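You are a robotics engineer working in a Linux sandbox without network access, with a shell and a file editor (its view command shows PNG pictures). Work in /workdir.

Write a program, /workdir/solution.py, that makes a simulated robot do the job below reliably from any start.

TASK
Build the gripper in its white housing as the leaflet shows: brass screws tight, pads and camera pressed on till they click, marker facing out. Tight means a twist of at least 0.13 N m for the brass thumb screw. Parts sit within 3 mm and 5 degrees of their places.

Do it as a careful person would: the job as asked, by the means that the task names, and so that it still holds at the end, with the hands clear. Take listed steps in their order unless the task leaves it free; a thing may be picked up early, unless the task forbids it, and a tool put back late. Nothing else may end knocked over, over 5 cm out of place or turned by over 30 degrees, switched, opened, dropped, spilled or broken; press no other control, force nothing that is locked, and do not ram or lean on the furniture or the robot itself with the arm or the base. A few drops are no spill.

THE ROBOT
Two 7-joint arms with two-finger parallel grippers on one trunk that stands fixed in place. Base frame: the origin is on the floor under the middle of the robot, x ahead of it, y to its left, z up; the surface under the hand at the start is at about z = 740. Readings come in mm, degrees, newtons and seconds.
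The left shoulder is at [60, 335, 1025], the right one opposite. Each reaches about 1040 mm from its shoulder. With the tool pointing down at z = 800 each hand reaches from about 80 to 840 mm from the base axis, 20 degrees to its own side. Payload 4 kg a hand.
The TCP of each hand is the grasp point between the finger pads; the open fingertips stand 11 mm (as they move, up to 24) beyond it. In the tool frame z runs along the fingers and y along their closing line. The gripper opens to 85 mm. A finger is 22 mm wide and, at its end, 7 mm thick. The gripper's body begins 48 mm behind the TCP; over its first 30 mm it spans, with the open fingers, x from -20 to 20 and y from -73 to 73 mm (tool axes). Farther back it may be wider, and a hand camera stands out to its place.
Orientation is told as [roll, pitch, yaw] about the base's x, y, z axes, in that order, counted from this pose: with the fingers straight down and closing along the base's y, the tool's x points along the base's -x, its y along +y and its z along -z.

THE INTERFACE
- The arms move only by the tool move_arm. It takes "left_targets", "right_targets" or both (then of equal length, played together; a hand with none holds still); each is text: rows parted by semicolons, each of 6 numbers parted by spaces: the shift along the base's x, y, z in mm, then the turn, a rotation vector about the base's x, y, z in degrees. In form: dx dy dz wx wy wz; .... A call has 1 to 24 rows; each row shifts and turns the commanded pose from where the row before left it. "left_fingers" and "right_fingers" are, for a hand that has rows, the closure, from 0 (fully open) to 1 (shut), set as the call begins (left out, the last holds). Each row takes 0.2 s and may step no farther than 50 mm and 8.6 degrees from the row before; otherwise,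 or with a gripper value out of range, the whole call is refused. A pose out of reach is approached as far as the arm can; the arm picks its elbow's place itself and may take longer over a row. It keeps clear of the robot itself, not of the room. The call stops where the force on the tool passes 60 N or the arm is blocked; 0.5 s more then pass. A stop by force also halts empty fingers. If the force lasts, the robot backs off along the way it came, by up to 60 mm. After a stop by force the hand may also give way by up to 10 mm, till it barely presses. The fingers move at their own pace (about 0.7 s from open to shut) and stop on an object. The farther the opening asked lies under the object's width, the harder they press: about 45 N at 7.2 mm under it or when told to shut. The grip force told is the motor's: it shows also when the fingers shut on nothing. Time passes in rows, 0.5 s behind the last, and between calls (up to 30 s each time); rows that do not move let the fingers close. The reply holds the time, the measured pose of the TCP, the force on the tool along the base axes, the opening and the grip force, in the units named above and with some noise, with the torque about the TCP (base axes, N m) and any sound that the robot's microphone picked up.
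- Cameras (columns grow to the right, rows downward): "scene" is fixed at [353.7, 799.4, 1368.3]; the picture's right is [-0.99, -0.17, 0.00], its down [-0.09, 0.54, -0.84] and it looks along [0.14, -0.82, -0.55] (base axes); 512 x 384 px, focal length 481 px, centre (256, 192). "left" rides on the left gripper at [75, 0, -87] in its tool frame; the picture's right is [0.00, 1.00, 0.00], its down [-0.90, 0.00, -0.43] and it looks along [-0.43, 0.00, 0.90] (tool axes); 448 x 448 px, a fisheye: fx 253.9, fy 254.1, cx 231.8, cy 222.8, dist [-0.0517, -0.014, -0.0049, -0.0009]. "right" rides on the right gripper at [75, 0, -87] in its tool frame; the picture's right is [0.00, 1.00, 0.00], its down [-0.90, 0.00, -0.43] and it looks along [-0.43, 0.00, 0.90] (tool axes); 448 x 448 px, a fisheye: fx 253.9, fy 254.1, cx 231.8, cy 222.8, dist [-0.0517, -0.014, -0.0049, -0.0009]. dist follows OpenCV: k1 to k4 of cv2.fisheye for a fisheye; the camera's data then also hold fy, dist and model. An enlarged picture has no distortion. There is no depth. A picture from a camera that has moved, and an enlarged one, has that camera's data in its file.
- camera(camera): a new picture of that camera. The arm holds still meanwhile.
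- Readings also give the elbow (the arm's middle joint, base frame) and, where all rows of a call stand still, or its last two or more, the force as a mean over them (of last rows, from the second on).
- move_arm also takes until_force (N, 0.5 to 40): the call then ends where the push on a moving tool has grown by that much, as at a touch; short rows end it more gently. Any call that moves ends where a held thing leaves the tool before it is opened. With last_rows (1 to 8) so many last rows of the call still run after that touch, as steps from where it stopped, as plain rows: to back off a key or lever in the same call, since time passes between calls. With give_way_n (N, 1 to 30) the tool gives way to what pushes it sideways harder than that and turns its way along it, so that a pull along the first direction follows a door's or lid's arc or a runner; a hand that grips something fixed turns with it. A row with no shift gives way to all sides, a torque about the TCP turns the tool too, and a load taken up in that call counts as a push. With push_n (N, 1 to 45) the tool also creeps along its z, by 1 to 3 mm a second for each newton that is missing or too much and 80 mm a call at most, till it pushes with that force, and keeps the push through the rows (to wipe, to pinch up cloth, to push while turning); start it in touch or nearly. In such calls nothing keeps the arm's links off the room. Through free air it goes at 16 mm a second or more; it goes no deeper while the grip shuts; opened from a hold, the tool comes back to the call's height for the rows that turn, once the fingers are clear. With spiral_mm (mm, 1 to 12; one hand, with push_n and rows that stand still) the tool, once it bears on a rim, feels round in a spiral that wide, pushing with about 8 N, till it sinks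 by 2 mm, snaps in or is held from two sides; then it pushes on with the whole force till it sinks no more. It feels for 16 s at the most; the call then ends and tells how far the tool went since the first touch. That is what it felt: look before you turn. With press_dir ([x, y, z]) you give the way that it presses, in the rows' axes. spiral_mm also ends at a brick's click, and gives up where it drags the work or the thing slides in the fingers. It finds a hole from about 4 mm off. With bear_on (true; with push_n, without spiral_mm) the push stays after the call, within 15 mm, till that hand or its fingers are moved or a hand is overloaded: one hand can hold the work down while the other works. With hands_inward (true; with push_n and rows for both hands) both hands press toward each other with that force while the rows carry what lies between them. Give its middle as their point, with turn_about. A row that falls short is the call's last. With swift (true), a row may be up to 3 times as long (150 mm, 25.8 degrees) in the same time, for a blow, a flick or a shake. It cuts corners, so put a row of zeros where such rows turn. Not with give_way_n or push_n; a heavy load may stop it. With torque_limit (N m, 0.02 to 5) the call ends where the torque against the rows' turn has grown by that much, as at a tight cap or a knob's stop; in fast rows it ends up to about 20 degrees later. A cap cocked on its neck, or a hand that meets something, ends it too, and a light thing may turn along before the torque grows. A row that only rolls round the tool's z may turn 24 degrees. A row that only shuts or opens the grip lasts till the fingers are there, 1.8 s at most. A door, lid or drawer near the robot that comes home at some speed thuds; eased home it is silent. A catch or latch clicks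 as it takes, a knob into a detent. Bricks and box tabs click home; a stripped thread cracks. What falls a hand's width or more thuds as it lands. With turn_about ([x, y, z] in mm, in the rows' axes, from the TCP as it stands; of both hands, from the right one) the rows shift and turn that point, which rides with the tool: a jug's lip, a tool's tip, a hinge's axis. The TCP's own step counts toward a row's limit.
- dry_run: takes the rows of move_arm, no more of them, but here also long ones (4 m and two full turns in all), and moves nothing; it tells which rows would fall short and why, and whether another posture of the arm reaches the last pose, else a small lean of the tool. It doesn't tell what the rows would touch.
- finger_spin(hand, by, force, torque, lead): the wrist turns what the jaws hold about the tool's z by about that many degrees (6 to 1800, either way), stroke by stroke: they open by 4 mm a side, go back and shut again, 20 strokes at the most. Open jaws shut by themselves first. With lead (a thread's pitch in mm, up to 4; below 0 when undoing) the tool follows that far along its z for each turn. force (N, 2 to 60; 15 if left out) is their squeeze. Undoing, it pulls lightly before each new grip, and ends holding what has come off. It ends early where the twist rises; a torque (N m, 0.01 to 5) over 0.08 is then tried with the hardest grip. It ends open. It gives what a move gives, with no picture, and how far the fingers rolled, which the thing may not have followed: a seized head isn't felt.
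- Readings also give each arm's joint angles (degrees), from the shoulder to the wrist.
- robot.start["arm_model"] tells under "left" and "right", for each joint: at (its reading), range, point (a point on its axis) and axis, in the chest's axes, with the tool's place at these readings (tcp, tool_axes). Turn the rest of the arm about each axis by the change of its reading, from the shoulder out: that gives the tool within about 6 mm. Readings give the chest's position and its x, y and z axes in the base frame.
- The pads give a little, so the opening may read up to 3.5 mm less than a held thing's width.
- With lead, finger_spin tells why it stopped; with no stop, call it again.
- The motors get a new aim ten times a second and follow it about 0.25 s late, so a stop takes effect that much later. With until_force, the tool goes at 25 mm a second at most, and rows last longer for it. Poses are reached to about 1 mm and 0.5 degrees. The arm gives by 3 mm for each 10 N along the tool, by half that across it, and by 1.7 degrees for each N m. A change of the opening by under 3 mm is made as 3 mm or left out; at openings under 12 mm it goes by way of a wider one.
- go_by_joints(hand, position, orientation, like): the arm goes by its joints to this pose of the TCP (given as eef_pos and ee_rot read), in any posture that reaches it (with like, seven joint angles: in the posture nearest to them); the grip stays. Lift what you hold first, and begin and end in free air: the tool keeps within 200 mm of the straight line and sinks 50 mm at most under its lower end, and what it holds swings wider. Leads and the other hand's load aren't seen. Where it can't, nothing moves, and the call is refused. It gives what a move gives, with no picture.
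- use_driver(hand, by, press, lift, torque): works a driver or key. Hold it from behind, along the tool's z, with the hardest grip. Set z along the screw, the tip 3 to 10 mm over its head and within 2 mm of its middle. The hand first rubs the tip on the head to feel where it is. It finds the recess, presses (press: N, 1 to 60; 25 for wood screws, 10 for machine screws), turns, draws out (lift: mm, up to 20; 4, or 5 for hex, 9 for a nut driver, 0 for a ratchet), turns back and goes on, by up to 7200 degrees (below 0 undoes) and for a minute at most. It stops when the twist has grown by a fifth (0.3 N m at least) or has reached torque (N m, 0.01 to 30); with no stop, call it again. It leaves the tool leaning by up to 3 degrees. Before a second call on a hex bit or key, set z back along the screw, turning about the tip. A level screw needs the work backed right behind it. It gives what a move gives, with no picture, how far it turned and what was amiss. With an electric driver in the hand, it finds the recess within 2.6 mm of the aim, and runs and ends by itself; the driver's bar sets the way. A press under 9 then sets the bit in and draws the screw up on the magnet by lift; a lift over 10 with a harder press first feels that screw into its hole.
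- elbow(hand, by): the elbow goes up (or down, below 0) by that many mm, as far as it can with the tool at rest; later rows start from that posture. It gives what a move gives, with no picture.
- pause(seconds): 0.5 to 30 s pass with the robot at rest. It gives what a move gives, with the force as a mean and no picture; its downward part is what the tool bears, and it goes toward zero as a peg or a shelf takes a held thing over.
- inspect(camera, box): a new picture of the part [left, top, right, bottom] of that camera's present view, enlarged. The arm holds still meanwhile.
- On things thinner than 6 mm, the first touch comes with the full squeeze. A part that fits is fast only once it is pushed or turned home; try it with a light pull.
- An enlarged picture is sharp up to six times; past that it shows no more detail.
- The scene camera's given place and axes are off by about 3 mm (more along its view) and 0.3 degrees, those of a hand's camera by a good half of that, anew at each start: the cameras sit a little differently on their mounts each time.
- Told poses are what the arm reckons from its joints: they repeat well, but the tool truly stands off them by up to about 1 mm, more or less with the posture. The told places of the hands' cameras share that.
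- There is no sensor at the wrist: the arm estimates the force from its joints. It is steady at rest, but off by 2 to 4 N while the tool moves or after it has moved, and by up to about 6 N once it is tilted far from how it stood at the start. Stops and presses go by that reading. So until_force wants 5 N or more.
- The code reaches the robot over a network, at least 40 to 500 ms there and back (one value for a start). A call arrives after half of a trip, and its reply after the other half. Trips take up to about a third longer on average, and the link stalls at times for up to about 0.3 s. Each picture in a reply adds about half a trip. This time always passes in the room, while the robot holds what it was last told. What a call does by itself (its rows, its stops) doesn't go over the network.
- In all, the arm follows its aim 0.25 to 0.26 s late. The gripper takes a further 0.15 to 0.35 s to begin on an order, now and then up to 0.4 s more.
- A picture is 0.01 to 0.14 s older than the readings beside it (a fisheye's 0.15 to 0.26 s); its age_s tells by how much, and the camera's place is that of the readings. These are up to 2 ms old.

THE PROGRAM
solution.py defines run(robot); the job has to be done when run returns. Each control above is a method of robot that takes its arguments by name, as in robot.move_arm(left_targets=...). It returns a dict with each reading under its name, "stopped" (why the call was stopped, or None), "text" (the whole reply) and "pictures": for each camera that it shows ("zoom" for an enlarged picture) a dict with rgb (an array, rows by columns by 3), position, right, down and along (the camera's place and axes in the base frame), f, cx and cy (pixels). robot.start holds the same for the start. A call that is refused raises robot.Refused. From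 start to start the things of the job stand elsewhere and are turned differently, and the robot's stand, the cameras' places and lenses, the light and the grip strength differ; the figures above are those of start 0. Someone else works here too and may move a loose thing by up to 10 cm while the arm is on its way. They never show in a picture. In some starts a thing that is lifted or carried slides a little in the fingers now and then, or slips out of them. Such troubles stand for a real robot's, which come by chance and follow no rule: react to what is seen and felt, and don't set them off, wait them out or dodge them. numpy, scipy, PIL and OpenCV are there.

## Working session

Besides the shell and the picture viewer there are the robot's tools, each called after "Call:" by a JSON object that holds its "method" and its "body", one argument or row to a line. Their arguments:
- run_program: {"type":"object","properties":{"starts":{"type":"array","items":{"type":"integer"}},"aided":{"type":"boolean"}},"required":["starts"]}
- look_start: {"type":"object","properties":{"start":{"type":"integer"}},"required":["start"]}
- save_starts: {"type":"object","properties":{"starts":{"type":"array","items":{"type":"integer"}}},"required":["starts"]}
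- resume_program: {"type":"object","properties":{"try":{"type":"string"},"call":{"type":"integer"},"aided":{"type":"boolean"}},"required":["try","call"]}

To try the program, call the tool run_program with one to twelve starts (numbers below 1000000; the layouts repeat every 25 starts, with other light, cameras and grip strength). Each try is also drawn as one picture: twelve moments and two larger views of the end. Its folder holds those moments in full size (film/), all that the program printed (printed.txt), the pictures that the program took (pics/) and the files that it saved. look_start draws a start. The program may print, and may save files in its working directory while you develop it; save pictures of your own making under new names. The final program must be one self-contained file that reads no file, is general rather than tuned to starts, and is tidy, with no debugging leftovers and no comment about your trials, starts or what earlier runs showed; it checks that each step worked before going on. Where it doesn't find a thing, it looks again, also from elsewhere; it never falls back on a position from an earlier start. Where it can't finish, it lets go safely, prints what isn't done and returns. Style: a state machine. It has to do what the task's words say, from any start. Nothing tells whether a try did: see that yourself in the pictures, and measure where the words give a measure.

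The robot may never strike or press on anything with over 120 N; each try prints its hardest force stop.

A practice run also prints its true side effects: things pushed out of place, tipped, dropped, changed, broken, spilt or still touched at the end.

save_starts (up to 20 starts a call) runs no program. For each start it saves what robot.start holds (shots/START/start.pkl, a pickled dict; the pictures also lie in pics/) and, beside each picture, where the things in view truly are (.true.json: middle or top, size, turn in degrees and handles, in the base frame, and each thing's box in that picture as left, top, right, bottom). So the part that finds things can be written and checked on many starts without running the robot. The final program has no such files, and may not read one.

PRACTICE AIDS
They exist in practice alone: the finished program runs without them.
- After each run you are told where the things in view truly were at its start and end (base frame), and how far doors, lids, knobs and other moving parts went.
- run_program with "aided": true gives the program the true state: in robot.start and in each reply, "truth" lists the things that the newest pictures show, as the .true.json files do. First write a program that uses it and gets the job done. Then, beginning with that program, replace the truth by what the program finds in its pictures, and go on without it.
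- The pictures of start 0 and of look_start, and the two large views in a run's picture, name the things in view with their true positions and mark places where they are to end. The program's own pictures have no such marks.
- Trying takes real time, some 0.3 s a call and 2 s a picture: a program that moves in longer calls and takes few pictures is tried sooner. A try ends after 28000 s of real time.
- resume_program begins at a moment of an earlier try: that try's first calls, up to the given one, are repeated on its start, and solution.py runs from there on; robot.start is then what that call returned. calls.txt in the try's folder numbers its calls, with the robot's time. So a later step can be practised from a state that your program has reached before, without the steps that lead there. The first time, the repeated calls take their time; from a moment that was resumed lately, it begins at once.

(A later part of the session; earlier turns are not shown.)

```bash
cd /workdir && wc -l src/* dev.py && cat src/head.txt src/a_geom.py src/b_shapes.py
```

```text
    77 src/a_geom.py
   395 src/b_shapes.py
   256 src/c_vision.py
   265 src/d_hand.py
   367 src/e_world.py
    52 src/f_calib.py
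   146 src/g_search.py
   534 src/h_job.py
     6 src/head.txt
    17 src/t_survey.py
    18 src/t_truth.py
    88 dev.py
  2221 total
"""Builds the gripper in its white housing: motor, pinion, jaws, cover, thumb screws, pads, camera, marker plate.

The hands' cameras find the housing and the loose parts by fitting their shapes to the pictures. A state machine
(Job, at the end) then takes one part after another through approach, grasp, carry, align, insert, release and check,
tightens or presses it where it needs that, and looks for it again if it has been moved or has slipped.
"""
import contextlib
import functools
import itertools
import re
from dataclasses import dataclass, field

import cv2
import numpy as np
from scipy.optimize import least_squares
from scipy.spatial.transform import Rotation

# ----------------------------------------------------------------------------------------------
# Poses are 4 x 4 matrices; lengths are in mm, angles in degrees.
# ----------------------------------------------------------------------------------------------

UP = np.array([0.0, 0.0, 1.0])


def pose(position=(0, 0, 0), rotation=None):
    T = np.eye(4)
    T[:3, 3] = position
    if rotation is not None:
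        T[:3, :3] = rotation
    return T


def turn(x=0.0, y=0.0, z=0.0):
    """Rotation about the fixed x, y and z axes, in that order."""
    return Rotation.from_euler("xyz", [x, y, z], degrees=True).as_matrix()


def flat(x, y, z, yaw=0.0):
    return pose((x, y, z), turn(z=yaw))


def inv(T):
    return pose(-T[:3, :3].T @ T[:3, 3], T[:3, :3].T)


def apply(T, points):
    return np.asarray(points, float) @ T[:3, :3].T + T[:3, 3]


def nudged(T, step):
    """T shifted by step[:3] and turned about its own origin by the rotation vector step[3:]."""
    return pose(T[:3, 3] + step[:3], Rotation.from_rotvec(step[3:], degrees=True).as_matrix() @ T[:3, :3])


def step_between(A, B):
    """The step that nudges A onto B."""
    return np.r_[B[:3, 3] - A[:3, 3], Rotation.from_matrix(B[:3, :3] @ A[:3, :3].T).as_rotvec(degrees=True)]


def raised(T, dz):
    return pose(T[:3, 3] + dz * UP, T[:3, :3])


def yaw_of(T):
    return np.degrees(np.arctan2(T[1, 0], T[0, 0]))


def tilt_of(T):
    return np.degrees(np.arccos(np.clip(T[2, 2], -1, 1)))


def unit(v):
    return v / np.maximum(np.linalg.norm(v, axis=-1, keepdims=True), 1e-9)


def angle_between(a, b):
    return np.degrees(np.arccos(np.clip((unit(a) * unit(b)).sum(axis=-1), -1, 1)))


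def norm(v):
    return float(np.linalg.norm(v))


# ----------------------------------------------------------------------------------------------
# Shapes: what a thing looks like (edges, coloured spots) and the room that it takes (solids).
# ----------------------------------------------------------------------------------------------

MAT, LIGHT, DARK, ORANGE, BRASS = range(5)
SIDES = (-1, 1)


def box_solid(xs, ys, zs):
    """A convex solid is 14 rows (n, d), with n.p <= d inside."""
    low, high = np.sort([xs, ys, zs], axis=1).T
    planes = np.r_[np.c_[np.eye(3), high], np.c_[-np.eye(3), -low]]
    return planes[np.arange(14) % 6]


def box_skin(xs, ys, zs, step):
    """Points all over the faces of a box."""
    axes = [np.linspace(a, b, int(np.ceil(abs(b - a) / step)) + 1) for a, b in (xs, ys, zs)]
    grid = np.stack(np.meshgrid(*axes, indexing="ij"), axis=-1)
    skin = np.ones(grid.shape[:3], bool)
    skin[1:-1, 1:-1, 1:-1] = False
    return grid[skin]


def placed(solids, T):
    normals = solids[..., :3] @ T[:3, :3].T
    return np.concatenate([normals, (solids[..., 3] + normals @ T[:3, 3])[..., None]], axis=-1)


def joined(solids):
    return np.concatenate([np.zeros((0, 14, 4)), *solids])


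def hidden(points, eye, solids, shrink=0.15):
    """Which of the points one of the solids hides from the eye."""
    if len(points) and len(solids) > 6:
        middle = points.mean(axis=0)
        radii = np.linspace(np.linalg.norm(points - middle, axis=1).max(), 0, 24) + norm(eye - middle) / 40
        distances = (solids[..., :3] @ np.linspace(middle, eye, 24).T - solids[..., 3:]).max(axis=1)
        solids = solids[(distances < radii).any(axis=1)]
    if not len(points) or not len(solids):
        return np.zeros(len(points), bool)
    planes = solids.reshape(-1, 4)
    outside = points @ planes[:, :3].T - planes[:, 3] + shrink
    rate = (eye - points) @ planes[:, :3].T
    rate[np.abs(rate) < 1e-9] = 1e-9
    crossing = -outside / rate
    enter = np.where(rate < 0, crossing, 0).reshape(len(points), -1, 14).max(axis=2)
    leave = np.where(rate > 0, crossing, 1).reshape(len(points), -1, 14).min(axis=2)
    return (np.maximum(enter, 0) < leave).any(axis=1)


def gap(points, solids):
    """The least distance from the points to the solids; near corners it comes out too small."""
    middle = points.mean(axis=0)
    radius = np.linalg.norm(points - middle, axis=1).max()
    least = 50.0
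    for solid in solids[(solids[..., :3] @ middle - solids[..., 3]).max(axis=1) < radius + least]:
        least = min(least, (solid[:, :3] @ points.T - solid[:, 3:]).max(axis=0).min())
    return least


class Shape:
    def __init__(self, step):
        self.step = step
        self.points, self.directions = np.zeros((0, 3)), np.zeros((0, 3))
        self.standing = None        # the edge points after this many count only where the thing has fallen
        self.spots, self.colours, self.shine = np.zeros((0, 3)), np.zeros(0, int), np.zeros((0, 3))
        self.solids, self.skin = joined([]), np.zeros((0, 3))
        self.rods = []

    @property
    def middle(self):
        return (self.skin.min(axis=0) + self.skin.max(axis=0)) / 2

    @property
    def radius(self):
        return np.linalg.norm(self.skin - self.middle, axis=1).max()

    def heights(self, T):
        return apply(T, self.skin)[:, 2]

    def line(self, a, b):
        a, b = np.array(a, float), np.array(b, float)
        count = max(3, int(norm(b - a) / self.step))
        self.points = np.r_[self.points, np.linspace(a, b, count + 2)[1:-1]]
        self.directions = np.r_[self.directions, np.tile(unit(b - a), (count, 1))]

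    def rectangle(self, xs, ys, z, corner=0.0):
        (x0, x1), (y0, y1) = sorted(xs), sorted(ys)
        for y in ys:
            self.line((x0 + corner, y, z), (x1 - corner, y, z))
        for x in xs:
            self.line((x, y0 + corner, z), (x, y1 - corner, z))

    def uprights(self, xs, ys, zs):
        for x, y in itertools.product(xs, ys):
            self.line((x, y, zs[0]), (x, y, zs[1]))

    def circle(self, x, y, z, radius):
        angles = np.linspace(0, 2 * np.pi, max(10, int(2 * np.pi * radius / self.step)), endpoint=False)
        outward = np.c_[np.cos(angles), np.sin(angles), 0 * angles]
        self.points = np.r_[self.points, (x, y, z) + radius * outward]
        self.directions = np.r_[self.directions, np.cross(UP, outward)]

    def underside(self):
        self.standing = len(self.points)

    def paint(self, colour, xs, ys, zs, shine=(0, 0, 0)):
        """Bright metal mirrors the mat, and shows its own colour only while its normal 'shine' points up."""
        spots = np.array(list(itertools.product(xs, ys, zs)), float)
        self.spots, self.shine = np.r_[self.spots, spots], np.r_[self.shine, np.tile(shine, (len(spots), 1))]
        self.colours = np.r_[self.colours, np.full(len(spots), colour)]

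    def paint_ring(self, colour, radius, z):
        for angle in np.radians(np.arange(0, 360, 45)):
            self.paint(colour, [radius * np.cos(angle)], [radius * np.sin(angle)], [z])

    def box(self, xs, ys, zs):
        self.solids = np.r_[self.solids, [box_solid(xs, ys, zs)]]
        self.skin = np.r_[self.skin, box_skin(xs, ys, zs, 5.0)]

    def rod(self, radius, zs, outline=True):
        """A cylinder round the z axis."""
        angles = np.radians(np.arange(0, 360, 30))
        outward = np.c_[np.cos(angles), np.sin(angles), 0 * angles]
        planes = np.r_[np.c_[outward, np.full(12, 0.966 * radius)], [[0, 0, 1, zs[1]], [0, 0, -1, -zs[0]]]]
        self.solids = np.r_[self.solids, [planes]]
        self.skin = np.r_[self.skin, radius * outward + zs[0] * UP, radius * outward + zs[1] * UP]
        if outline:
            self.rods.append((radius, zs))

    def coloured(self, T):
        return ~self.shine.any(axis=1) | (self.shine @ T[2, :3] > 0.7)

    def edges(self, T, eye):
        """Edge points and their directions, with the outlines that the rods show to this eye."""
        count = self.standing if tilt_of(T) < 45 else None
        points, directions = [self.points[:count]], [self.directions[:count]]
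        across = unit(np.cross(UP, apply(inv(T), eye)))
        for (radius, zs), side in itertools.product(self.rods, SIDES):
            heights = np.arange(zs[0] + 1, zs[1] - 0.9, self.step)
            points.append(side * radius * across + heights[:, None] * UP)
            directions.append(np.tile(UP, (len(heights), 1)))
        return np.concatenate(points), np.concatenate(directions)


def span(half):
    return -half, half


TABLE = -78.5
FLOOR = -10.5
POST_Y = 36.0
POST_TOP = FLOOR + 66
SCREW_Y = 72.0
TRAY_X = 44.0
SLOT_X = -36.0


def housing_shape():
    """The origin is the middle of its top face; the marker's slot is on -x, the camera's tray on +x."""
    s = Shape(3.0)
    s.rectangle(span(29), span(82), 0, corner=5)
    s.rectangle(span(25), span(46), 0)
    s.rectangle(span(14.55), span(14.55), FLOOR)
    s.line((-43, -26.5, -24), (-43, 26.5, -24))
    s.box(span(29), span(82), (-50, -43))
    s.box(span(45), span(46), (TABLE, -68))
    s.box((-43, -29), span(26.5), (-42, -24))
    s.box((29, 58.5), span(24.4), (-20, -8))
    for k in SIDES:
        s.circle(0, k * SCREW_Y, 0, 2.4)
        s.line((-43, k * 26.5, -24), (-30, k * 26.5, -24))
        s.line((31, k * 24.4, -8), (58, k * 24.4, -8))
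        s.box(span(29), (k * 14.55, k * 82), (-50, FLOOR))
        s.box((k * 14.55, k * 29), span(82), (-50, FLOOR))
        s.box(span(29), (k * 46, k * 82), (-50, 0))
        s.box((k * 25, k * 29), span(82), (-50, 0))
        s.box(span(10), (k * 16.5, k * 21.5), (FLOOR - 1, -1))
    s.paint(LIGHT, (-22, 0, 22), (-77, -62, -52, 52, 62, 77), [0])
    s.paint(DARK, (38, 50), (-15, 0, 15), [-8])
    s.paint(DARK, [-40], (-15, 0, 15), [-24])
    return s


def motor_shape():
    s = Shape(2.0)
    s.rectangle(span(13.7), span(13.7), 31.8, corner=1)
    s.rectangle(span(14), span(14), 26.8, corner=1)
    s.rectangle(span(14), span(14), 2, corner=1)
    s.uprights(span(14), span(14), (4, 26))
    s.circle(0, 0, 49, 3.5)
    for x, y in itertools.product(span(10.5), span(10.5)):
        s.circle(x, y, 32, 1.6)
    s.underside()
    s.rectangle(span(12), span(12), 0, corner=1)
    s.box(span(14), span(14), (0, 26.8))
    s.box(span(13.7), span(13.7), (0, 31.8))
    s.rod(4, (31, 48.5), outline=False)
    s.paint(LIGHT, (-11, -6, 6, 11), (-5.5, 5.5), [32], UP)
    s.paint(LIGHT, (-5.5, 5.5), (-11, 11), [32], UP)
    s.paint(LIGHT, [-14], (-9, -3, 3, 9), [29.3], (-1, 0, 0))
    s.paint(DARK, span(14), (-7, 7), [15])
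    s.paint(DARK, (-7, 7), span(14), [15])
    s.paint(DARK, span(6), span(6), [0])
    return s


def pinion_shape():
    s = Shape(1.5)
    s.circle(0, 0, 21, 7.55)
    s.circle(0, 0, 21, 4.24)
    for angle, k in itertools.product(range(0, 360, 30), SIDES):
        s.line(turn(z=angle) @ (10, k * 0.55, 10), turn(z=angle) @ (13.5, k * 0.27, 10))
    s.underside()
    s.circle(0, 0, 0, 4.24)
    s.circle(0, 0, 10, 8.2)
    for angle in range(0, 360, 30):
        s.line(turn(z=angle) @ (14, 0, 0), turn(z=angle) @ (14, 0, 10))
        s.line(turn(z=angle) @ (10, 0, 0), turn(z=angle) @ (13.5, 0, 0))
    s.rod(8, (0, 20.5), outline=False)
    s.rod(14, (0, 9.9), outline=False)
    s.paint_ring(BRASS, 6, 21)
    s.paint_ring(BRASS, 9.5, 10)
    s.paint_ring(BRASS, 7, 0)
    s.paint(DARK, span(1), span(1), [21])
    return s


def jaw_shape():
    """The origin is under the post; the rack runs from there along -y, on the -x side."""
    s = Shape(2.0)
    s.line((-24.6, -58, 10), (-24.6, 4, 10))
    s.line((-24.6, -58, 10), (-14.7, -58, 10))
    s.line((-24.6, 4, 10), (-8, 4, 10))
    s.line((-14.7, -4, 10), (-8, -4, 10))
    s.uprights(span(8), span(3.95), (12, 62))
    s.rectangle(span(6.8), span(2.8), 66)
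    for tooth in -51.8 + 2 * np.pi * np.arange(8):
        s.line((-14.7, tooth + 1, 10), (-14.7, tooth + 4, 10))
        for k in SIDES:
            s.line((-14.7, tooth + k * 0.65, 10), (-10.3, tooth + k * 0.35, 10))
    s.underside()
    sole = ((-14.7, -58), (-24.6, -58), (-24.6, 4), (8, 4), (8, -4), (-14.7, -4))
    for a, b in zip(sole, sole[1:]):
        s.line((*a, 0), (*b, 0))
        s.line((*a, 0), (*a, 10))
    s.line((-14.7, -58, 0), (-14.7, -53, 0))
    s.box((-24.6, -14.7), (-58, 4), (0, 10))
    s.box((-15, 8), span(4), (0, 10))
    s.box(span(8), span(3.95), (0, 64.5))
    s.paint(LIGHT, (-22, -17.5), np.linspace(-54, 0, 7), [10], UP)
    s.paint(LIGHT, (-3, 3), [0], [66], UP)
    s.paint(LIGHT, span(5), [-4], np.linspace(4, 60, 6), (0, -1, 0))
    s.paint(LIGHT, (-22, -17.5), [-58], (3, 7), (0, -1, 0))
    s.paint(LIGHT, [-24.6], np.linspace(-54, 0, 6), [5], (-1, 0, 0))
    for k in SIDES:
        s.paint(LIGHT, [k * 8], [0], np.linspace(15, 60, 6), (k, 0, 0))
    return s


def cover_shape():
    s = Shape(3.0)
    s.rectangle(span(29), span(82), 5, corner=5)
    s.circle(0, 0, 5, 8.5)
    for k in SIDES:
        s.circle(0, k * SCREW_Y, 5, 2.75)
        s.circle(-k * 18, k * 56, 5, 2.1)
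        s.rectangle(span(8.75), (k * 21.6, k * 46.4), 5)
        s.box((k * 8.75, k * 29), span(82), (0, 5))
        s.box(span(29), (k * 46.4, k * 82), (0, 5))
    s.paint(DARK, (-23, -14, 14, 23), (-75, -45, -15, 15, 45, 75), [5])
    return s


def screw_shape():
    s = Shape(1.2)
    s.circle(0, 0, 25.6, 8.55)
    s.circle(0, 0, 16, 8.9)
    s.circle(0, 0, 10, 5)
    s.rod(8.9, (16, 25.3))
    s.rod(5, (10, 16))
    s.rod(2.4, (1, 10))
    s.rod(1.3, (0, 1), outline=False)
    s.paint_ring(BRASS, 8.9, 21)
    s.paint_ring(BRASS, 2.4, 5)
    s.paint_ring(BRASS, 6.5, 26)
    s.paint(BRASS, span(1.5), span(1.5), [26])
    return s


def pad_shape():
    s = Shape(1.5)
    s.rectangle(span(11.25), span(7.25), 22, corner=1)
    s.rectangle(span(11.25), span(7.25), 0.3, corner=1)
    s.uprights(span(11.25), span(7.25), (1, 19))
    s.box(span(11.25), span(7.25), (0, 22))
    s.paint(ORANGE, (-8, 0, 8), (-4, 0, 4), [22])
    s.paint(ORANGE, span(11.25), span(3), (5, 15))
    s.paint(ORANGE, span(6), span(7.25), (5, 15))
    return s


def camera_shape():
    s = Shape(2.0)
    s.rectangle(span(11), span(21), 25, corner=1)
    s.rectangle(span(11), span(21), 0.5, corner=1)
    s.uprights(span(11), span(21), (3, 23))
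    for k in SIDES:
        s.circle(0, k * 11, 26, 3.92)
        s.circle(0, k * 11, 25.8, 5.8)
        s.paint(LIGHT, span(3.45), k * 11 + np.array(span(3.45)), [26])
    s.box(span(11), span(21), (0, 25))
    s.paint(DARK, span(8), (-18, -6, 6, 18), [25])
    s.paint(DARK, [0], [0], [25])
    s.paint(DARK, span(11), span(12), [12])
    return s


MARKER_MIDDLE, MARKER_HALF = 37.15, 17.56


def marker_shape():
    """The printed face looks along -x."""
    s = Shape(2.0)
    s.rectangle(span(4), span(23), 60)
    s.rectangle(span(4), span(23), 0)
    s.uprights(span(4), span(23), (1, 59))
    for k in SIDES:
        edge = MARKER_MIDDLE + k * MARKER_HALF
        s.line((-4.15, -MARKER_HALF, edge), (-4.15, MARKER_HALF, edge))
        s.line((-4.15, k * MARKER_HALF, MARKER_MIDDLE - MARKER_HALF), (-4.15, k * MARKER_HALF, MARKER_MIDDLE + MARKER_HALF))
    s.box(span(4), span(23), (0, 60))
    s.paint(LIGHT, span(1.5), np.linspace(-20, 20, 6), [60])
    s.paint(DARK, [-4.15], span(15), MARKER_MIDDLE + np.array([-15, 0, 15]))
    s.paint(LIGHT, [4], span(15), MARKER_MIDDLE + np.array([-15, 0, 15]))
    return s


def marker_holder_shape():
    """The origin is that of the marker plate that stands in it."""
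    s = Shape(3.0)
    s.box(span(16), span(30), (-4, 0))
    s.box(span(7.5), span(26.5), (-4, 10))
    return s


LEAFLET_HALF, LEAFLET_LEAN = 210.0, 30.0


def leaflet_shape():
    """The origin is the middle of its lower edge; z runs up the sheet, and the print looks along -x."""
    s = Shape(8.0)
    s.box((0, 150), span(LEAFLET_HALF), (0, 310))
    return s


def tip_reach(opening):
    """How far the fingertips stand beyond the TCP."""
    return float(np.interp(opening, (0, 17, 34, 47, 60, 73, 85), (23.8, 24.0, 22.8, 21.2, 18.7, 15.0, 10.6)))


def finger_boxes(opening):
    """The fingers' ends in the tool frame."""
    tip, inner = tip_reach(opening), opening / 2
    return [box for k in SIDES for box in ((span(11), (k * inner, k * (inner + 7.3)), (tip - 38, tip)),
                                           (span(7.5), (k * (inner + 7), k * (inner + 13.5)), (tip - 42, tip - 4)))]


def finger_solids(opening):
    """What of the hand may stand in its own camera's way."""
    tip, inner = tip_reach(opening), opening / 2
    links = [box for k in SIDES for box in ((span(19.5), (k * (inner + 1), k * (inner + 14)), (-50, tip - 39)),
                                            (span(14), (k * (inner + 7), k * (inner + 32)), (-50, tip - 43)))]
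    return np.array([box_solid(*box) for box in finger_boxes(opening) + links + [(span(20), span(74), (-92, -48))]])


@functools.lru_cache(maxsize=None)
def gripper_skin(opening):
    """Points all over the hand: fingers, their links, the body, the camera and the wrist."""
    tip, inner = tip_reach(opening), opening / 2
    swing = np.radians(39 - 46 * opening / 85)
    knuckle, elbow = (inner + 7.5, tip - 44.5), (inner + 25.5, tip - 51)
    crank = (30.6 + 31.7 * np.cos(swing), -84 + 31.7 * np.sin(swing))
    ring = 6.5 * np.array([(np.cos(a), np.sin(a)) for a in np.radians(np.arange(0, 360, 45))])
    points = [box_skin(*box, 7.0) for box in finger_boxes(opening)]
    for a, b, half in (((13.2, -78), knuckle, 19.5), (knuckle, elbow, 14), (elbow, crank, 14), (crank, (30.6, -84), 14)):
        outline = (np.linspace(a, b, 2 + int(norm(np.subtract(a, b)) / 9))[:, None] + ring).reshape(-1, 2)
        points += [np.c_[np.full(len(outline), x), outline * (k, 1)] for x in (-half, 0, half) for k in SIDES]
    body = [(span(20), span(40), (-80, -62)), (span(42), span(42), (-300, -78)), ((-56, -25), span(18), (-120, -82)),
            ((55, 98), span(16), (-120, -78)), ((40, 98), span(46), (-168, -128))]
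    return np.concatenate(points + [box_skin(*box, 14.0) for box in body])
```

```bash
cd /workdir && cat src/h_job.py
```

```text
# ----------------------------------------------------------------------------------------------
# The job, as a state machine: each state is a method that returns the next state.
# ----------------------------------------------------------------------------------------------

TILES = [(x, y) for y, xs in ((230, (-200, -45, 110)), (80, (110, -45, -200))) for x in xs]
SURVEYS = (180, 1.0, as_laid_out), (240, 1.25, as_fallen), (120, 1.1, as_fallen), (180, 0.8, as_propped)
ANCHORS = {PINION: MOTOR, SCREW: COVER, PAD: JAW}
MOST_TROUBLES, MOST_STEPS = 15, 260
STROKE = 110.0
SCREW_HOME = -5.5


def corners(shape, T):
    return apply(T, list(itertools.product(*zip(shape.skin.min(axis=0), shape.skin.max(axis=0)))))


def sight(view, part, others):
    """The part's pose near where it is thought to be, and how well the view bears it out (about 0 to 2)."""
    kind = part.kind
    yaws = range(-8, 9, 2) if leeway(kind, part.pose)[5] > 1 else [0]
    starts = [nudged(part.pose, (0, 0, 0, 0, 0, yaw)) for yaw in yaws]
    score, T = scan(view, kind.shape, starts, table_grid(7, 0.5), others, grain=0.4)
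    found = fit([view], kind.shape, T, T, leeway(kind, T), others, reach=1.0)
    D('sight', score, found.support, found.count, step_between(part.pose, found.pose))
    SHOW(view, [(kind.shape, found.pose)], others)
    return found, score + found.support


def headroom(part, tool, opening):
    """How far the tool has to rise for its fingertips to stand above the part."""
    return part.kind.shape.heights(part.pose).max() - apply(tool, gripper_skin(round(opening)))[:, 2].min()


def stray(kind, A, B):
    """The farthest that any point of the part lies apart in these two poses."""
    return np.linalg.norm(apply(A, kind.shape.skin) - apply(B, kind.shape.skin), axis=1).max()


class Job:
    def __init__(self, robot):
        self.robot = robot
        self.hands = [Hand(robot, "right"), Hand(robot, "left")]
        self.hand = self.hands[0]
        self.world = World()
        self.part = self.plan = None
        self.in_hand = None         # the held part's pose in the tool's frame
        self.goal = None            # the plan's goal, as the latest look has corrected it
        self.last_seen = None       # where a part that has gone astray was last known to be
        self.surveys = self.troubles = self.tries = 0
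        self.given_up = False

    def run(self):
        state = self.prepare
        for step in itertools.count():
            ON_STATE(self, state)
            try:
                state = state()
            except (Trouble, self.robot.Refused) as trouble:
                self.complain(trouble)
                state = None if self.given_up else self.recover if self.surveys else self.give_up
            if not state:
                return
            if (self.troubles > MOST_TROUBLES or step > MOST_STEPS) and not self.given_up:
                state = self.give_up

    def complain(self, trouble):
        print(trouble)
        self.troubles += 1

    # Getting to know the table

    def prepare(self):
        for hand in self.hands:
            hand.go_home_by_joints()
        housing = find_housing(self.hands[0])
        for hand in self.hands:
            calibrate(hand, housing)
            hand.go(hand.home, 45.0)
        return self.survey

    def use(self, hand):
        """One hand works at a time, and the other waits at its home."""
        for other in self.hands:
            if other is not hand and norm(step_between(other.aim, other.home)) > 10:
                self.world.travel(other, other.home)
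        self.hand = hand
        self.untwist()
        return hand

    def untwist(self):
        """Where the arm has left its usual posture, takes it home and back into that."""
        hand = self.hand
        if hand.twisted:
            with contextlib.suppress(Trouble):
                self.world.travel(hand, hand.home, None if self.in_hand is None else self.part, self.in_hand)
            if hand.tool[2, 3] < 130:
                self.world.travel(hand, hand.within_reach(raised(hand.aim, 150 - hand.aim[2, 3])))
            hand.go_home_by_joints()

    def look_at(self, point, distance, margin, winding=180, lean=13, slant=0):
        """A view from the nearer hand, from that distance or as much farther as there is room."""
        hand = self.use(min(self.hands, key=lambda one: norm(point - one.shoulder) - 60 * (one is self.hand)))
        skin, solids = gripper_skin(FULL_OPENING), self.world.solids()
        for distance in range(distance, distance + 200, 20):
            goal = hand.vantage(point, distance, winding, lean, slant)
            if gap(apply(goal, skin), solids) > 20:
                break
        else:
            goal = hand.vantage(point, 330)
        self.world.travel(hand, goal, opening=FULL_OPENING)
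        return hand.look(point, margin)

    def look_down(self, x, y, winding):
        view = self.look_at(np.array([min(x, 130), y, TABLE + 18]), 310, 125, winding)
        self.world.mat.add(view)
        return view

    def survey(self):
        """Looks over the whole table, each time from other places."""
        if self.surveys == len(SURVEYS):
            print("not found:", ", ".join(kind.name for kind in self.world.missing()))
            return self.give_up
        winding, stretch, ways = SURVEYS[self.surveys]
        self.surveys += 1
        views = [self.look_down(x * stretch, side * y * stretch, winding) for side in SIDES for x, y in TILES]
        if LEAFLET not in self.world.fixtures and (leaflet := find_leaflet(self.world.mat)) is not None:
            self.world.fixtures[LEAFLET] = leaflet
        self.review(views, ways)
        return self.survey if self.surveys == 1 and self.world.missing() else self.choose

    def review(self, views, ways):
        """Forgets the loose parts that the views show to be gone, and adds the missing ones that they show."""
        for part in [part for part in self.world.parts if not part.seated]:
            seen = verdict(views, part.kind, part.pose, self.world.solids(part))
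            if seen and seen[0] < good_merit(part.kind) - 0.08 and seen[2] < 0.6:
                D('gone', part.kind.name, seen[0])
                self.world.parts.remove(part)
        find_parts(self.world, views, ways)
        SHOW_WORLD(self)

    def search(self):
        """Looks for a part round the place where it was last known to be."""
        x, y = self.last_seen[:2]
        count, views = len(self.world.missing()), []
        for dx, dy, winding in ((0, 0, 180), (-70, 0, 240), (0, 90, 120), (0, -90, 240), (70, 0, 120), (0, 0, 240)):
            views.append(self.look_down(x + dx, y + dy, winding))
            if len(views) > 1:
                self.review(views, as_fallen if len(views) < 6 else as_propped)
                if len(self.world.missing()) < count:
                    self.part = self.world.parts[-1]
                    return self.examine
        return self.choose

    def examine(self):
        """Looks at a part from close by and from all sides, to tell how it lies."""
        part, world = self.part, self.world
        views = [self.look_at(part.middle, 190, part.kind.shape.radius + 22, *view)
                 for view in ((290, 0, 22), (180, 0, 22), (70, 0, 22), (180, 13, 0))]
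        state = self.lose(part.middle)
        known = len(world.parts)
        find_parts(world, views, as_propped)
        SHOW_WORLD(self, views)
        for found in world.parts[known:]:
            found.examined, found.failed = True, part.failed
        if part.kind in [found.kind for found in world.parts[known:]]:
            return self.choose
        self.complain(f"it is not clear how the {part.kind.name} lies")
        return self.choose if world.loose(part.kind) else state

    def lose(self, where):
        self.world.parts.remove(self.part)
        self.part, self.in_hand, self.last_seen = None, None, where
        return self.search

    # Fetching a part

    def choose(self):
        """The next part by the leaflet, and the hand and the grip for it."""
        world = self.world
        done = sum(part.fast for part in world.parts)
        if done == len(ORDER):
            return self.finish
        kind = ORDER[done]
        if not world.loose(kind):
            return self.survey
        for self.part in world.loose(kind):
            if (tilt_of(self.part.pose) > 1 or self.part.failed) and not self.part.examined:
                return self.examine
        for planner in (lambda part: world.plan(part, self.hands, world.free_seats(kind)),
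                        lambda part: world.plan_relay(part, self.hands)):
            options = [(plan, part) for part in world.loose(kind) if (plan := planner(part))]
            if options:
                self.plan, self.part = min(options, key=lambda option: option[0].cost)
                D('plan', kind.name, self.plan.hand.side, self.plan.cost, self.plan.detour, self.plan.goal[:3, 3], yaw_of(self.plan.goal), 'lean', 180 - tilt_of(self.plan.grip))
                return self.approach
        print(f"there is no way to take the {kind.name} to its place")
        return self.give_up

    def hover(self, tool, back, height, aside=(0,), opening=None):
        """Goes to a pose above this one from which the camera shows what lies under the fingers."""
        hand, solids = self.hand, self.world.solids()
        skin = gripper_skin(round(opening or hand.opening))
        for rise, side in itertools.product(range(height, height + 120, 10), aside):
            wanted = nudged(tool, shift(*(side * unit(tool[:2, 1]) - back * unit(tool[:2, 0])), rise))
            goal = hand.within_reach(wanted)
            if gap(apply(goal, skin), solids) > 12 and (len(aside) == 1 or norm(goal - wanted) < 15):
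                return self.world.travel(hand, goal, opening=opening)
        raise Trouble("there is no room for a close look")

    def print_faces_out(self, T, tool):
        front = -75 * np.sign(tool[:2, 1] @ T[:2, 0])
        self.hover(tool, 35, 70, aside=(front, -front))
        view = self.hand.look(corners(MARKER.shape, T), 6)
        return print_is_on_front(view, T, self.world.solids(self.part))

    def approach(self):
        """Looks at the part from close by; someone may have moved it."""
        part, plan, kind = self.part, self.plan, self.part.kind
        hand = self.use(plan.hand)
        self.hover(part.pose @ plan.grip, 35, 50, opening=plan.open_to_take)
        found, worth = sight(hand.look(corners(kind.shape, part.pose), 14), part, self.world.solids(part))
        if worth < 0.8:
            self.complain(f"the {kind.name} is not where it was")
            return self.lose(part.middle)
        if worth < 1.35 and not part.examined:
            self.complain(f"the {kind.name} does not look as it should")
            return self.examine
        moved = stray(kind, part.pose, found.pose)
        part.pose = found.pose
        if kind is MARKER and tilt_of(part.pose) < 20 and not self.print_faces_out(part.pose, part.pose @ plan.grip):
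            part.pose = part.pose @ flat(0, 0, 0, 180)
            self.complain("the marker's print is on its other face")
            return self.choose
        return self.grasp if moved < 4 else self.choose

    def grasp(self):
        hand, part, plan, kind = self.hand, self.part, self.plan, self.part.kind
        take, others = part.pose @ plan.grip, self.world.solids(part)
        opening = plan.open_to_take if on_table(kind, part.pose) else plan.open_to_leave
        *aside, above = way_out(take, plan.detour, headroom(part, take, opening) + 6)
        self.world.travel(hand, above, opening=opening)
        found, worth = sight(hand.look(corners(kind.shape, part.pose), 14), part, others)
        if found.count > 40 and (worth < 0.8 or worth > 1.3 and stray(kind, part.pose, found.pose) > 4):
            hand.rise(30)
            self.complain(f"the {kind.name} has been moved")
            return self.lose(part.middle)
        for goal in aside + [take]:
            hand.go(goal, 4.0, until_force=7)
        hand.set_opening(0)
        part.examined = False
        if not self.grips_part():
            raise Trouble(f"the {kind.name} is not between the fingers")
        view = hand.look(corners(kind.shape, part.pose), 4)
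        found = fit([view], kind.shape, part.pose, part.pose, (1, 1, 0.15, 0.3, 0.3, 2), others, reach=1.2)
        self.in_hand, self.tries = inv(view.tool) @ found.pose, 0
        D('gripped', hand.opening, hand.squeeze, found.support, found.count, step_between(part.pose, found.pose))
        SHOW(view, [(kind.shape, found.pose)], others)
        return self.carry

    def grips_part(self):
        return abs(self.hand.opening - self.plan.width + 1) < 3

    def tool_for(self, T, height=None):
        """The tool pose that puts the held part at T, or straight above it."""
        return (T if height is None else raised(T, height - T[2, 3])) @ inv(self.in_hand)

    @property
    def held(self):
        return self.hand.tool @ self.in_hand

    def carry(self):
        hand, part, plan = self.hand, self.part, self.plan
        for goal in way_out(hand.aim, plan.detour, max(clear_height(part.kind, part.pose) - part.pose[2, 3], 10)):
            hand.go(goal, 6.0)
        self.world.travel(hand, self.tool_for(plan.goal, clear_height(part.kind, plan.goal)), part, self.in_hand)
        return self.align

    # Putting it in

    def follow_slide(self):
        """Looks at the part in the fingers, and takes into account how it has slid: mostly straight down."""
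        hand, kind = self.hand, self.part.kind
        view = hand.look(corners(kind.shape, self.held), 8)
        before, axes = view.tool @ self.in_hand, view.tool[:3, :3]
        spin = 3 if self.plan.width < 20 and kind in (MOTOR, PINION) else 0.1
        _, T = scan(view, kind.shape, [before], grid((0, 1), (0, 1), (6, 0.25)) - 3 * UP, grain=0.3)
        found = max((fit([view], kind.shape, start, before, (0.02, 0.02, 3, 0.05, 0.05, spin), reach=0.8)
                     for start in (before, T)), key=lambda one: one.support)
        starts = [view.tool @ pose(rotation=turn(y=angle)) @ self.in_hand for angle in np.arange(-15, 15.1, 1.5)]
        _, T = scan(view, kind.shape, starts, grid((8, 0.5), (0, 1), (8, 0.5)) @ axes.T, grain=0.3)
        free = fit([view], kind.shape, T, before, (3, 0.4, 3, 0.4, 3, 0.6), axes=axes, reach=1.0)
        D('in hand', found.support, found.count, step_between(before, found.pose)[[2, 5]], 'free', free.support, step_between(self.in_hand, inv(view.tool) @ free.pose))
        if free.support > found.support + 0.15 and (kind.shape.radius > 25 or found.support < 0.28):
            found = free
        SHOW(view, [(kind.shape, found.pose)])
        self.in_hand = inv(view.tool) @ found.pose
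        return stray(kind, before, found.pose)

    def sight_seat(self, T, anchor, load=NOTHING):
        """The pose T, corrected by a look at what it sits on: the seated part 'anchor', or else the housing."""
        kind = self.part.kind
        view = self.hand.look((*T[:2, 3], kind.mouth if kind is PAD else min(kind.mouth, 0)), 45)
        shape, place = (anchor.kind.shape, anchor.pose) if anchor else (HOUSING, ORIGIN)
        others = joined([load, self.world.solids(self.part, anchor or HOUSING)])
        found = fit([view], shape, place, place, (0.7, 0.7, 0.1, 0.03, 0.03, 0.2), others, reach=1.2)
        D('anchor', found.support, found.count, step_between(place, found.pose)[[0, 1, 5]])
        SHOW(view, [(shape, found.pose)], others)
        return found.pose @ inv(place) @ T if found.count > 35 and found.support > 0.55 else T

    def align(self):
        """Checks how the part lies in the fingers, and where its seat is from here."""
        hand, plan, kind = self.hand, self.plan, self.part.kind
        hand.rest()
        if not self.grips_part():
            raise Trouble(f"the {kind.name} has slipped")
        if self.follow_slide() > 3:
            hand.go(self.tool_for(plan.goal, clear_height(kind, plan.goal)), 5.0)
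        self.goal = plan.goal
        if on_table(kind, plan.goal):
            return self.set_down
        anchor = min(self.world.seated(ANCHORS.get(kind)), default=None,
                     key=lambda other: norm(other.pose[:2, 3] - plan.goal[:2, 3]))
        self.goal = self.sight_seat(plan.goal, anchor, placed(kind.shape.solids, self.held))
        return self.insert

    def shortfall(self):
        return self.held[2, 3] - self.goal[2, 3]

    def insert(self):
        """Lowers the part into its seat; where it catches, feels round for the way in (a pad would drag its jaw)."""
        hand, kind = self.hand, self.part.kind
        hand.snapped = False
        hand.go(self.tool_for(self.goal, kind.mouth + 3), 5.0, until_force=7)
        hand.lower(self.shortfall() + 3)
        D('lowered', step_between(self.goal, self.held), hand.force)
        if kind is PAD and kind.slack < self.shortfall() < kind.mouth - self.goal[2, 3] - 2:
            hand.lower(self.shortfall() + 5, force=12)
            D('pushed on', step_between(self.goal, self.held), hand.force)
        while (before := self.shortfall()) > kind.slack:
            if kind is not PAD:
                hand.push(10, spiral_mm=3)
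            D('felt', step_between(self.goal, self.held), hand.force)
            if self.shortfall() > max(before - 1.5, kind.slack):
                raise Trouble(f"the {kind.name} does not go in")
        return self.release

    def set_down(self):
        self.hand.go(self.tool_for(self.goal, self.goal[2, 3] + 6), 4.0, until_force=7)
        self.hand.lower(9)
        return self.release

    def release(self):
        hand, part, plan = self.hand, self.part, self.plan
        part.pose, part.seated, self.in_hand = plan.goal, not on_table(part.kind, plan.goal), None
        pressing = hand.force[2] > 7
        hand.set_opening(plan.open_to_leave)
        if pressing:
            hand.ease_off()
        hand.rise(headroom(part, hand.aim, hand.opening) + 12)
        if not part.seated:
            return self.choose
        if 180 - tilt_of(plan.grip) > part.kind.lean + 1:
            self.plan = self.world.plan(part, self.hands, [part.pose]) or plan
        return self.check

    def check(self):
        """Looks whether the part sits in its place."""
        hand, part, kind = self.use(self.plan.hand), self.part, self.part.kind
        self.hover(part.pose @ self.plan.grip, 25, 45)
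        view = hand.look(corners(kind.shape, part.pose), 14)
        others = self.world.solids(part)
        found, worth = sight(view, part, others)
        off = step_between(part.pose, found.pose)
        if worth < 1.05:
            self.complain(f"the {kind.name} is not seen in its place")
            return self.lose(part.middle)
        if norm(off[:2]) > 2.4 or (kind.period > 30 and abs(off[5]) > 4.5):
            _, T = scan(view, kind.shape, [part.pose], grid((1, 0.5), (1, 0.5), (8, 0.5)) + 8 * UP, others, grain=0.4)
            high = fit([view], kind.shape, T, T, (1, 1, 1, 2, 2, 3), others, reach=1.2)
            part.pose, part.seated = max(found, high, key=lambda one: one.support).pose, False
            self.complain(f"the {kind.name} sits badly")
            return self.choose
        if kind is MARKER and not self.print_faces_out(part.pose, part.pose @ self.plan.grip):
            part.pose, part.seated = part.pose @ flat(0, 0, 0, 180), False
            self.complain("the marker faces inward")
            return self.choose
        if kind is SCREW:
            return self.tighten
        if kind in (PAD, CAMERA) and not hand.snapped:
            return self.press
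        part.fast = True
        return self.choose

    # Making it fast

    def touch_top(self, rotation, opening):
        """Sets the fingertips down on the seated part, and tells at what height they touch it."""
        hand, part = self.hand, self.part
        tip = (-11 * np.clip(rotation[2, 0] / 0.05, -1, 1), 0, tip_reach(opening))
        top = pose(part.pose[:3, 3] + part.kind.height * UP - rotation @ tip, rotation)
        self.world.travel(hand, raised(top, 14))
        hand.set_opening(opening)
        hand.go(raised(top, 7), 5.0)
        hand.lower(16)
        return apply(hand.tool, tip)[2]

    def press(self):
        """Presses with the fingertips, on the camera to either side of its lenses, until the part clicks."""
        hand, part, kind = self.hand, self.part, self.part.kind
        top = self.touch_top((part.pose @ self.plan.grip)[:3, :3], 35 if kind is CAMERA else 0)
        D('touched', top - part.pose[2, 3] - kind.height)
        if not -3 < top - part.pose[2, 3] - kind.height < kind.slack + 4:
            raise Trouble(f"the fingertips don't rest on the {kind.name}")
        for force in (20, 28, 36):
            hand.push(force)
            D('pushed', force, hand.snapped)
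            if hand.snapped:
                break
        hand.ease_off()
        hand.rise(12)
        if not hand.snapped:
            raise Trouble(f"the {kind.name} has not clicked")
        return self.check

    def tighten(self):
        """Runs the screw down in strokes that stay clear of the jaw's post, and tries the twist."""
        part = self.part
        middles = [pose((*part.pose[:2, 3], 11.5 + tip_reach(18)), tool_rotation(yaw)) for yaw in (90, 270)]
        options = [(hand, [T @ flat(0, 0, 0, k * STROKE / 2) for k in SIDES]) for hand in self.hands for T in middles]
        hand, (start, end) = min(options, key=lambda option: option[0].strain(np.array(option[1])).max())
        if np.isinf(hand.strain(np.array([start, end])).max()):
            print("the screw can't be reached from straight above")
            return self.give_up
        self.use(hand)
        self.world.travel(hand, hand.within_reach(raised(start, 24)), opening=27)
        hand.go(start, 4.0, until_force=7)
        forward = np.array([0, 0, -1.0, 0, 0, -STROKE]) / 5
        for strokes in (22, 3, 3, 4, 6):
            for _ in range(strokes):
                hand.play([STILL] * 4 + [forward] * 5, 0)
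                if abs(hand.opening - 17.5) > 2.5:
                    raise Trouble("the screw's head is not between the fingers")
                hand.play([STILL] * 4 + [-forward] * 5, 25)
            hand.go(start @ flat(0, 0, 0, 30))
            reply = hand.call("finger_spin", hand=hand.side, by=40, force=60, torque=0.14)
            D('strokes', strokes, step_between(start, hand.tool)[:3])
            hand.aim = hand.tool.copy()
            hand.go(start, opening=25)
            if "twist" in reply["text"]:
                break
        else:
            raise Trouble("the screw does not get tight")
        hand.rise(24)
        top = self.touch_top(start[:3, :3], 0)
        hand.rise(12)
        D('screw down', top - SCREW.height)
        if top > SCREW_HOME + SCREW.height + 2.5:
            raise Trouble("the screw is not all the way down")
        part.pose, part.fast = raised(part.pose, SCREW_HOME - part.pose[2, 3]), True
        return self.choose

    # When a step has gone wrong, and at the end

    def get_clear(self):
        hand = self.hand
        hand.rest()
        if hand.force[2] > 7:
            hand.ease_off()
        hand.aim = hand.tool.copy()

    def lift_held(self):
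        self.hand.rise(np.clip(clear_height(self.part.kind, self.plan.goal) - self.held[2, 3], 10, 75))

    def recover(self):
        """Backs off from whatever went wrong, and picks the job up again from what the hand has."""
        hand, part, plan = self.hand, self.part, self.plan
        self.get_clear()
        self.tries += 1
        if self.in_hand is not None and self.grips_part():
            self.lift_held()
            if self.tries % 3 == 0 and (place := self.world.place_to_put(part, hand, self.in_hand)) is not None:
                part.failed.append(plan)
                plan.goal = place
            self.untwist()
            self.world.travel(hand, self.tool_for(plan.goal, clear_height(part.kind, plan.goal)), part, self.in_hand)
            return self.align
        if self.in_hand is not None:
            where = apply(self.held, part.kind.shape.middle)
            if norm(self.held[:2, 3] - plan.goal[:2, 3]) < 6:
                return self.release
            hand.rise(30)
            return self.lose(where)
        if hand.squeeze > 2:
            hand.set_opening(hand.opening + 8)
        hand.rise(40)
        if part and plan and not part.seated:
            part.failed.append(plan)
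        return self.check if part and part.seated and not part.fast else self.choose

    def give_up(self):
        """Puts down what is held, draws the hands back and tells what is left to do."""
        self.given_up = True
        done = sum(part.fast for part in self.world.parts)
        print("not done:", ", ".join(kind.name for kind in ORDER[done:]))
        hand = self.hand
        self.get_clear()
        if self.in_hand is not None and self.grips_part():
            self.lift_held()
            if (place := self.world.place_to_put(self.part, hand, self.in_hand)) is not None:
                self.world.travel(hand, raised(self.tool_for(place), 12), self.part, self.in_hand)
            hand.lower(self.part.kind.shape.heights(self.held).min() - TABLE + 3)
        hand.set_opening(min(hand.opening + 8, FULL_OPENING))
        hand.rise(50)
        return self.withdraw if self.surveys else None

    def withdraw(self):
        for hand in self.hands:
            self.world.travel(hand, hand.home)

    def finish(self):
        """Draws the hand well back, and from there looks whether the last parts are still in their places."""
        views = [self.look_at(np.zeros(3), 330, 105, winding, 25) for winding in (110, 250, 180)]
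        for part in self.world.parts:
            if part.kind in (SCREW, PAD, CAMERA, MARKER):
                others = self.world.solids(part)
                D('final', part.kind.name, np.array([merit(view, part.kind, part.pose, others)[0] for view in views]))
                if max(merit(view, part.kind, part.pose, others)[0] for view in views) < 0.45:
                    print(f"not done: the {part.kind.name} has left its place")


def run(robot):
    Job(robot).run()
```

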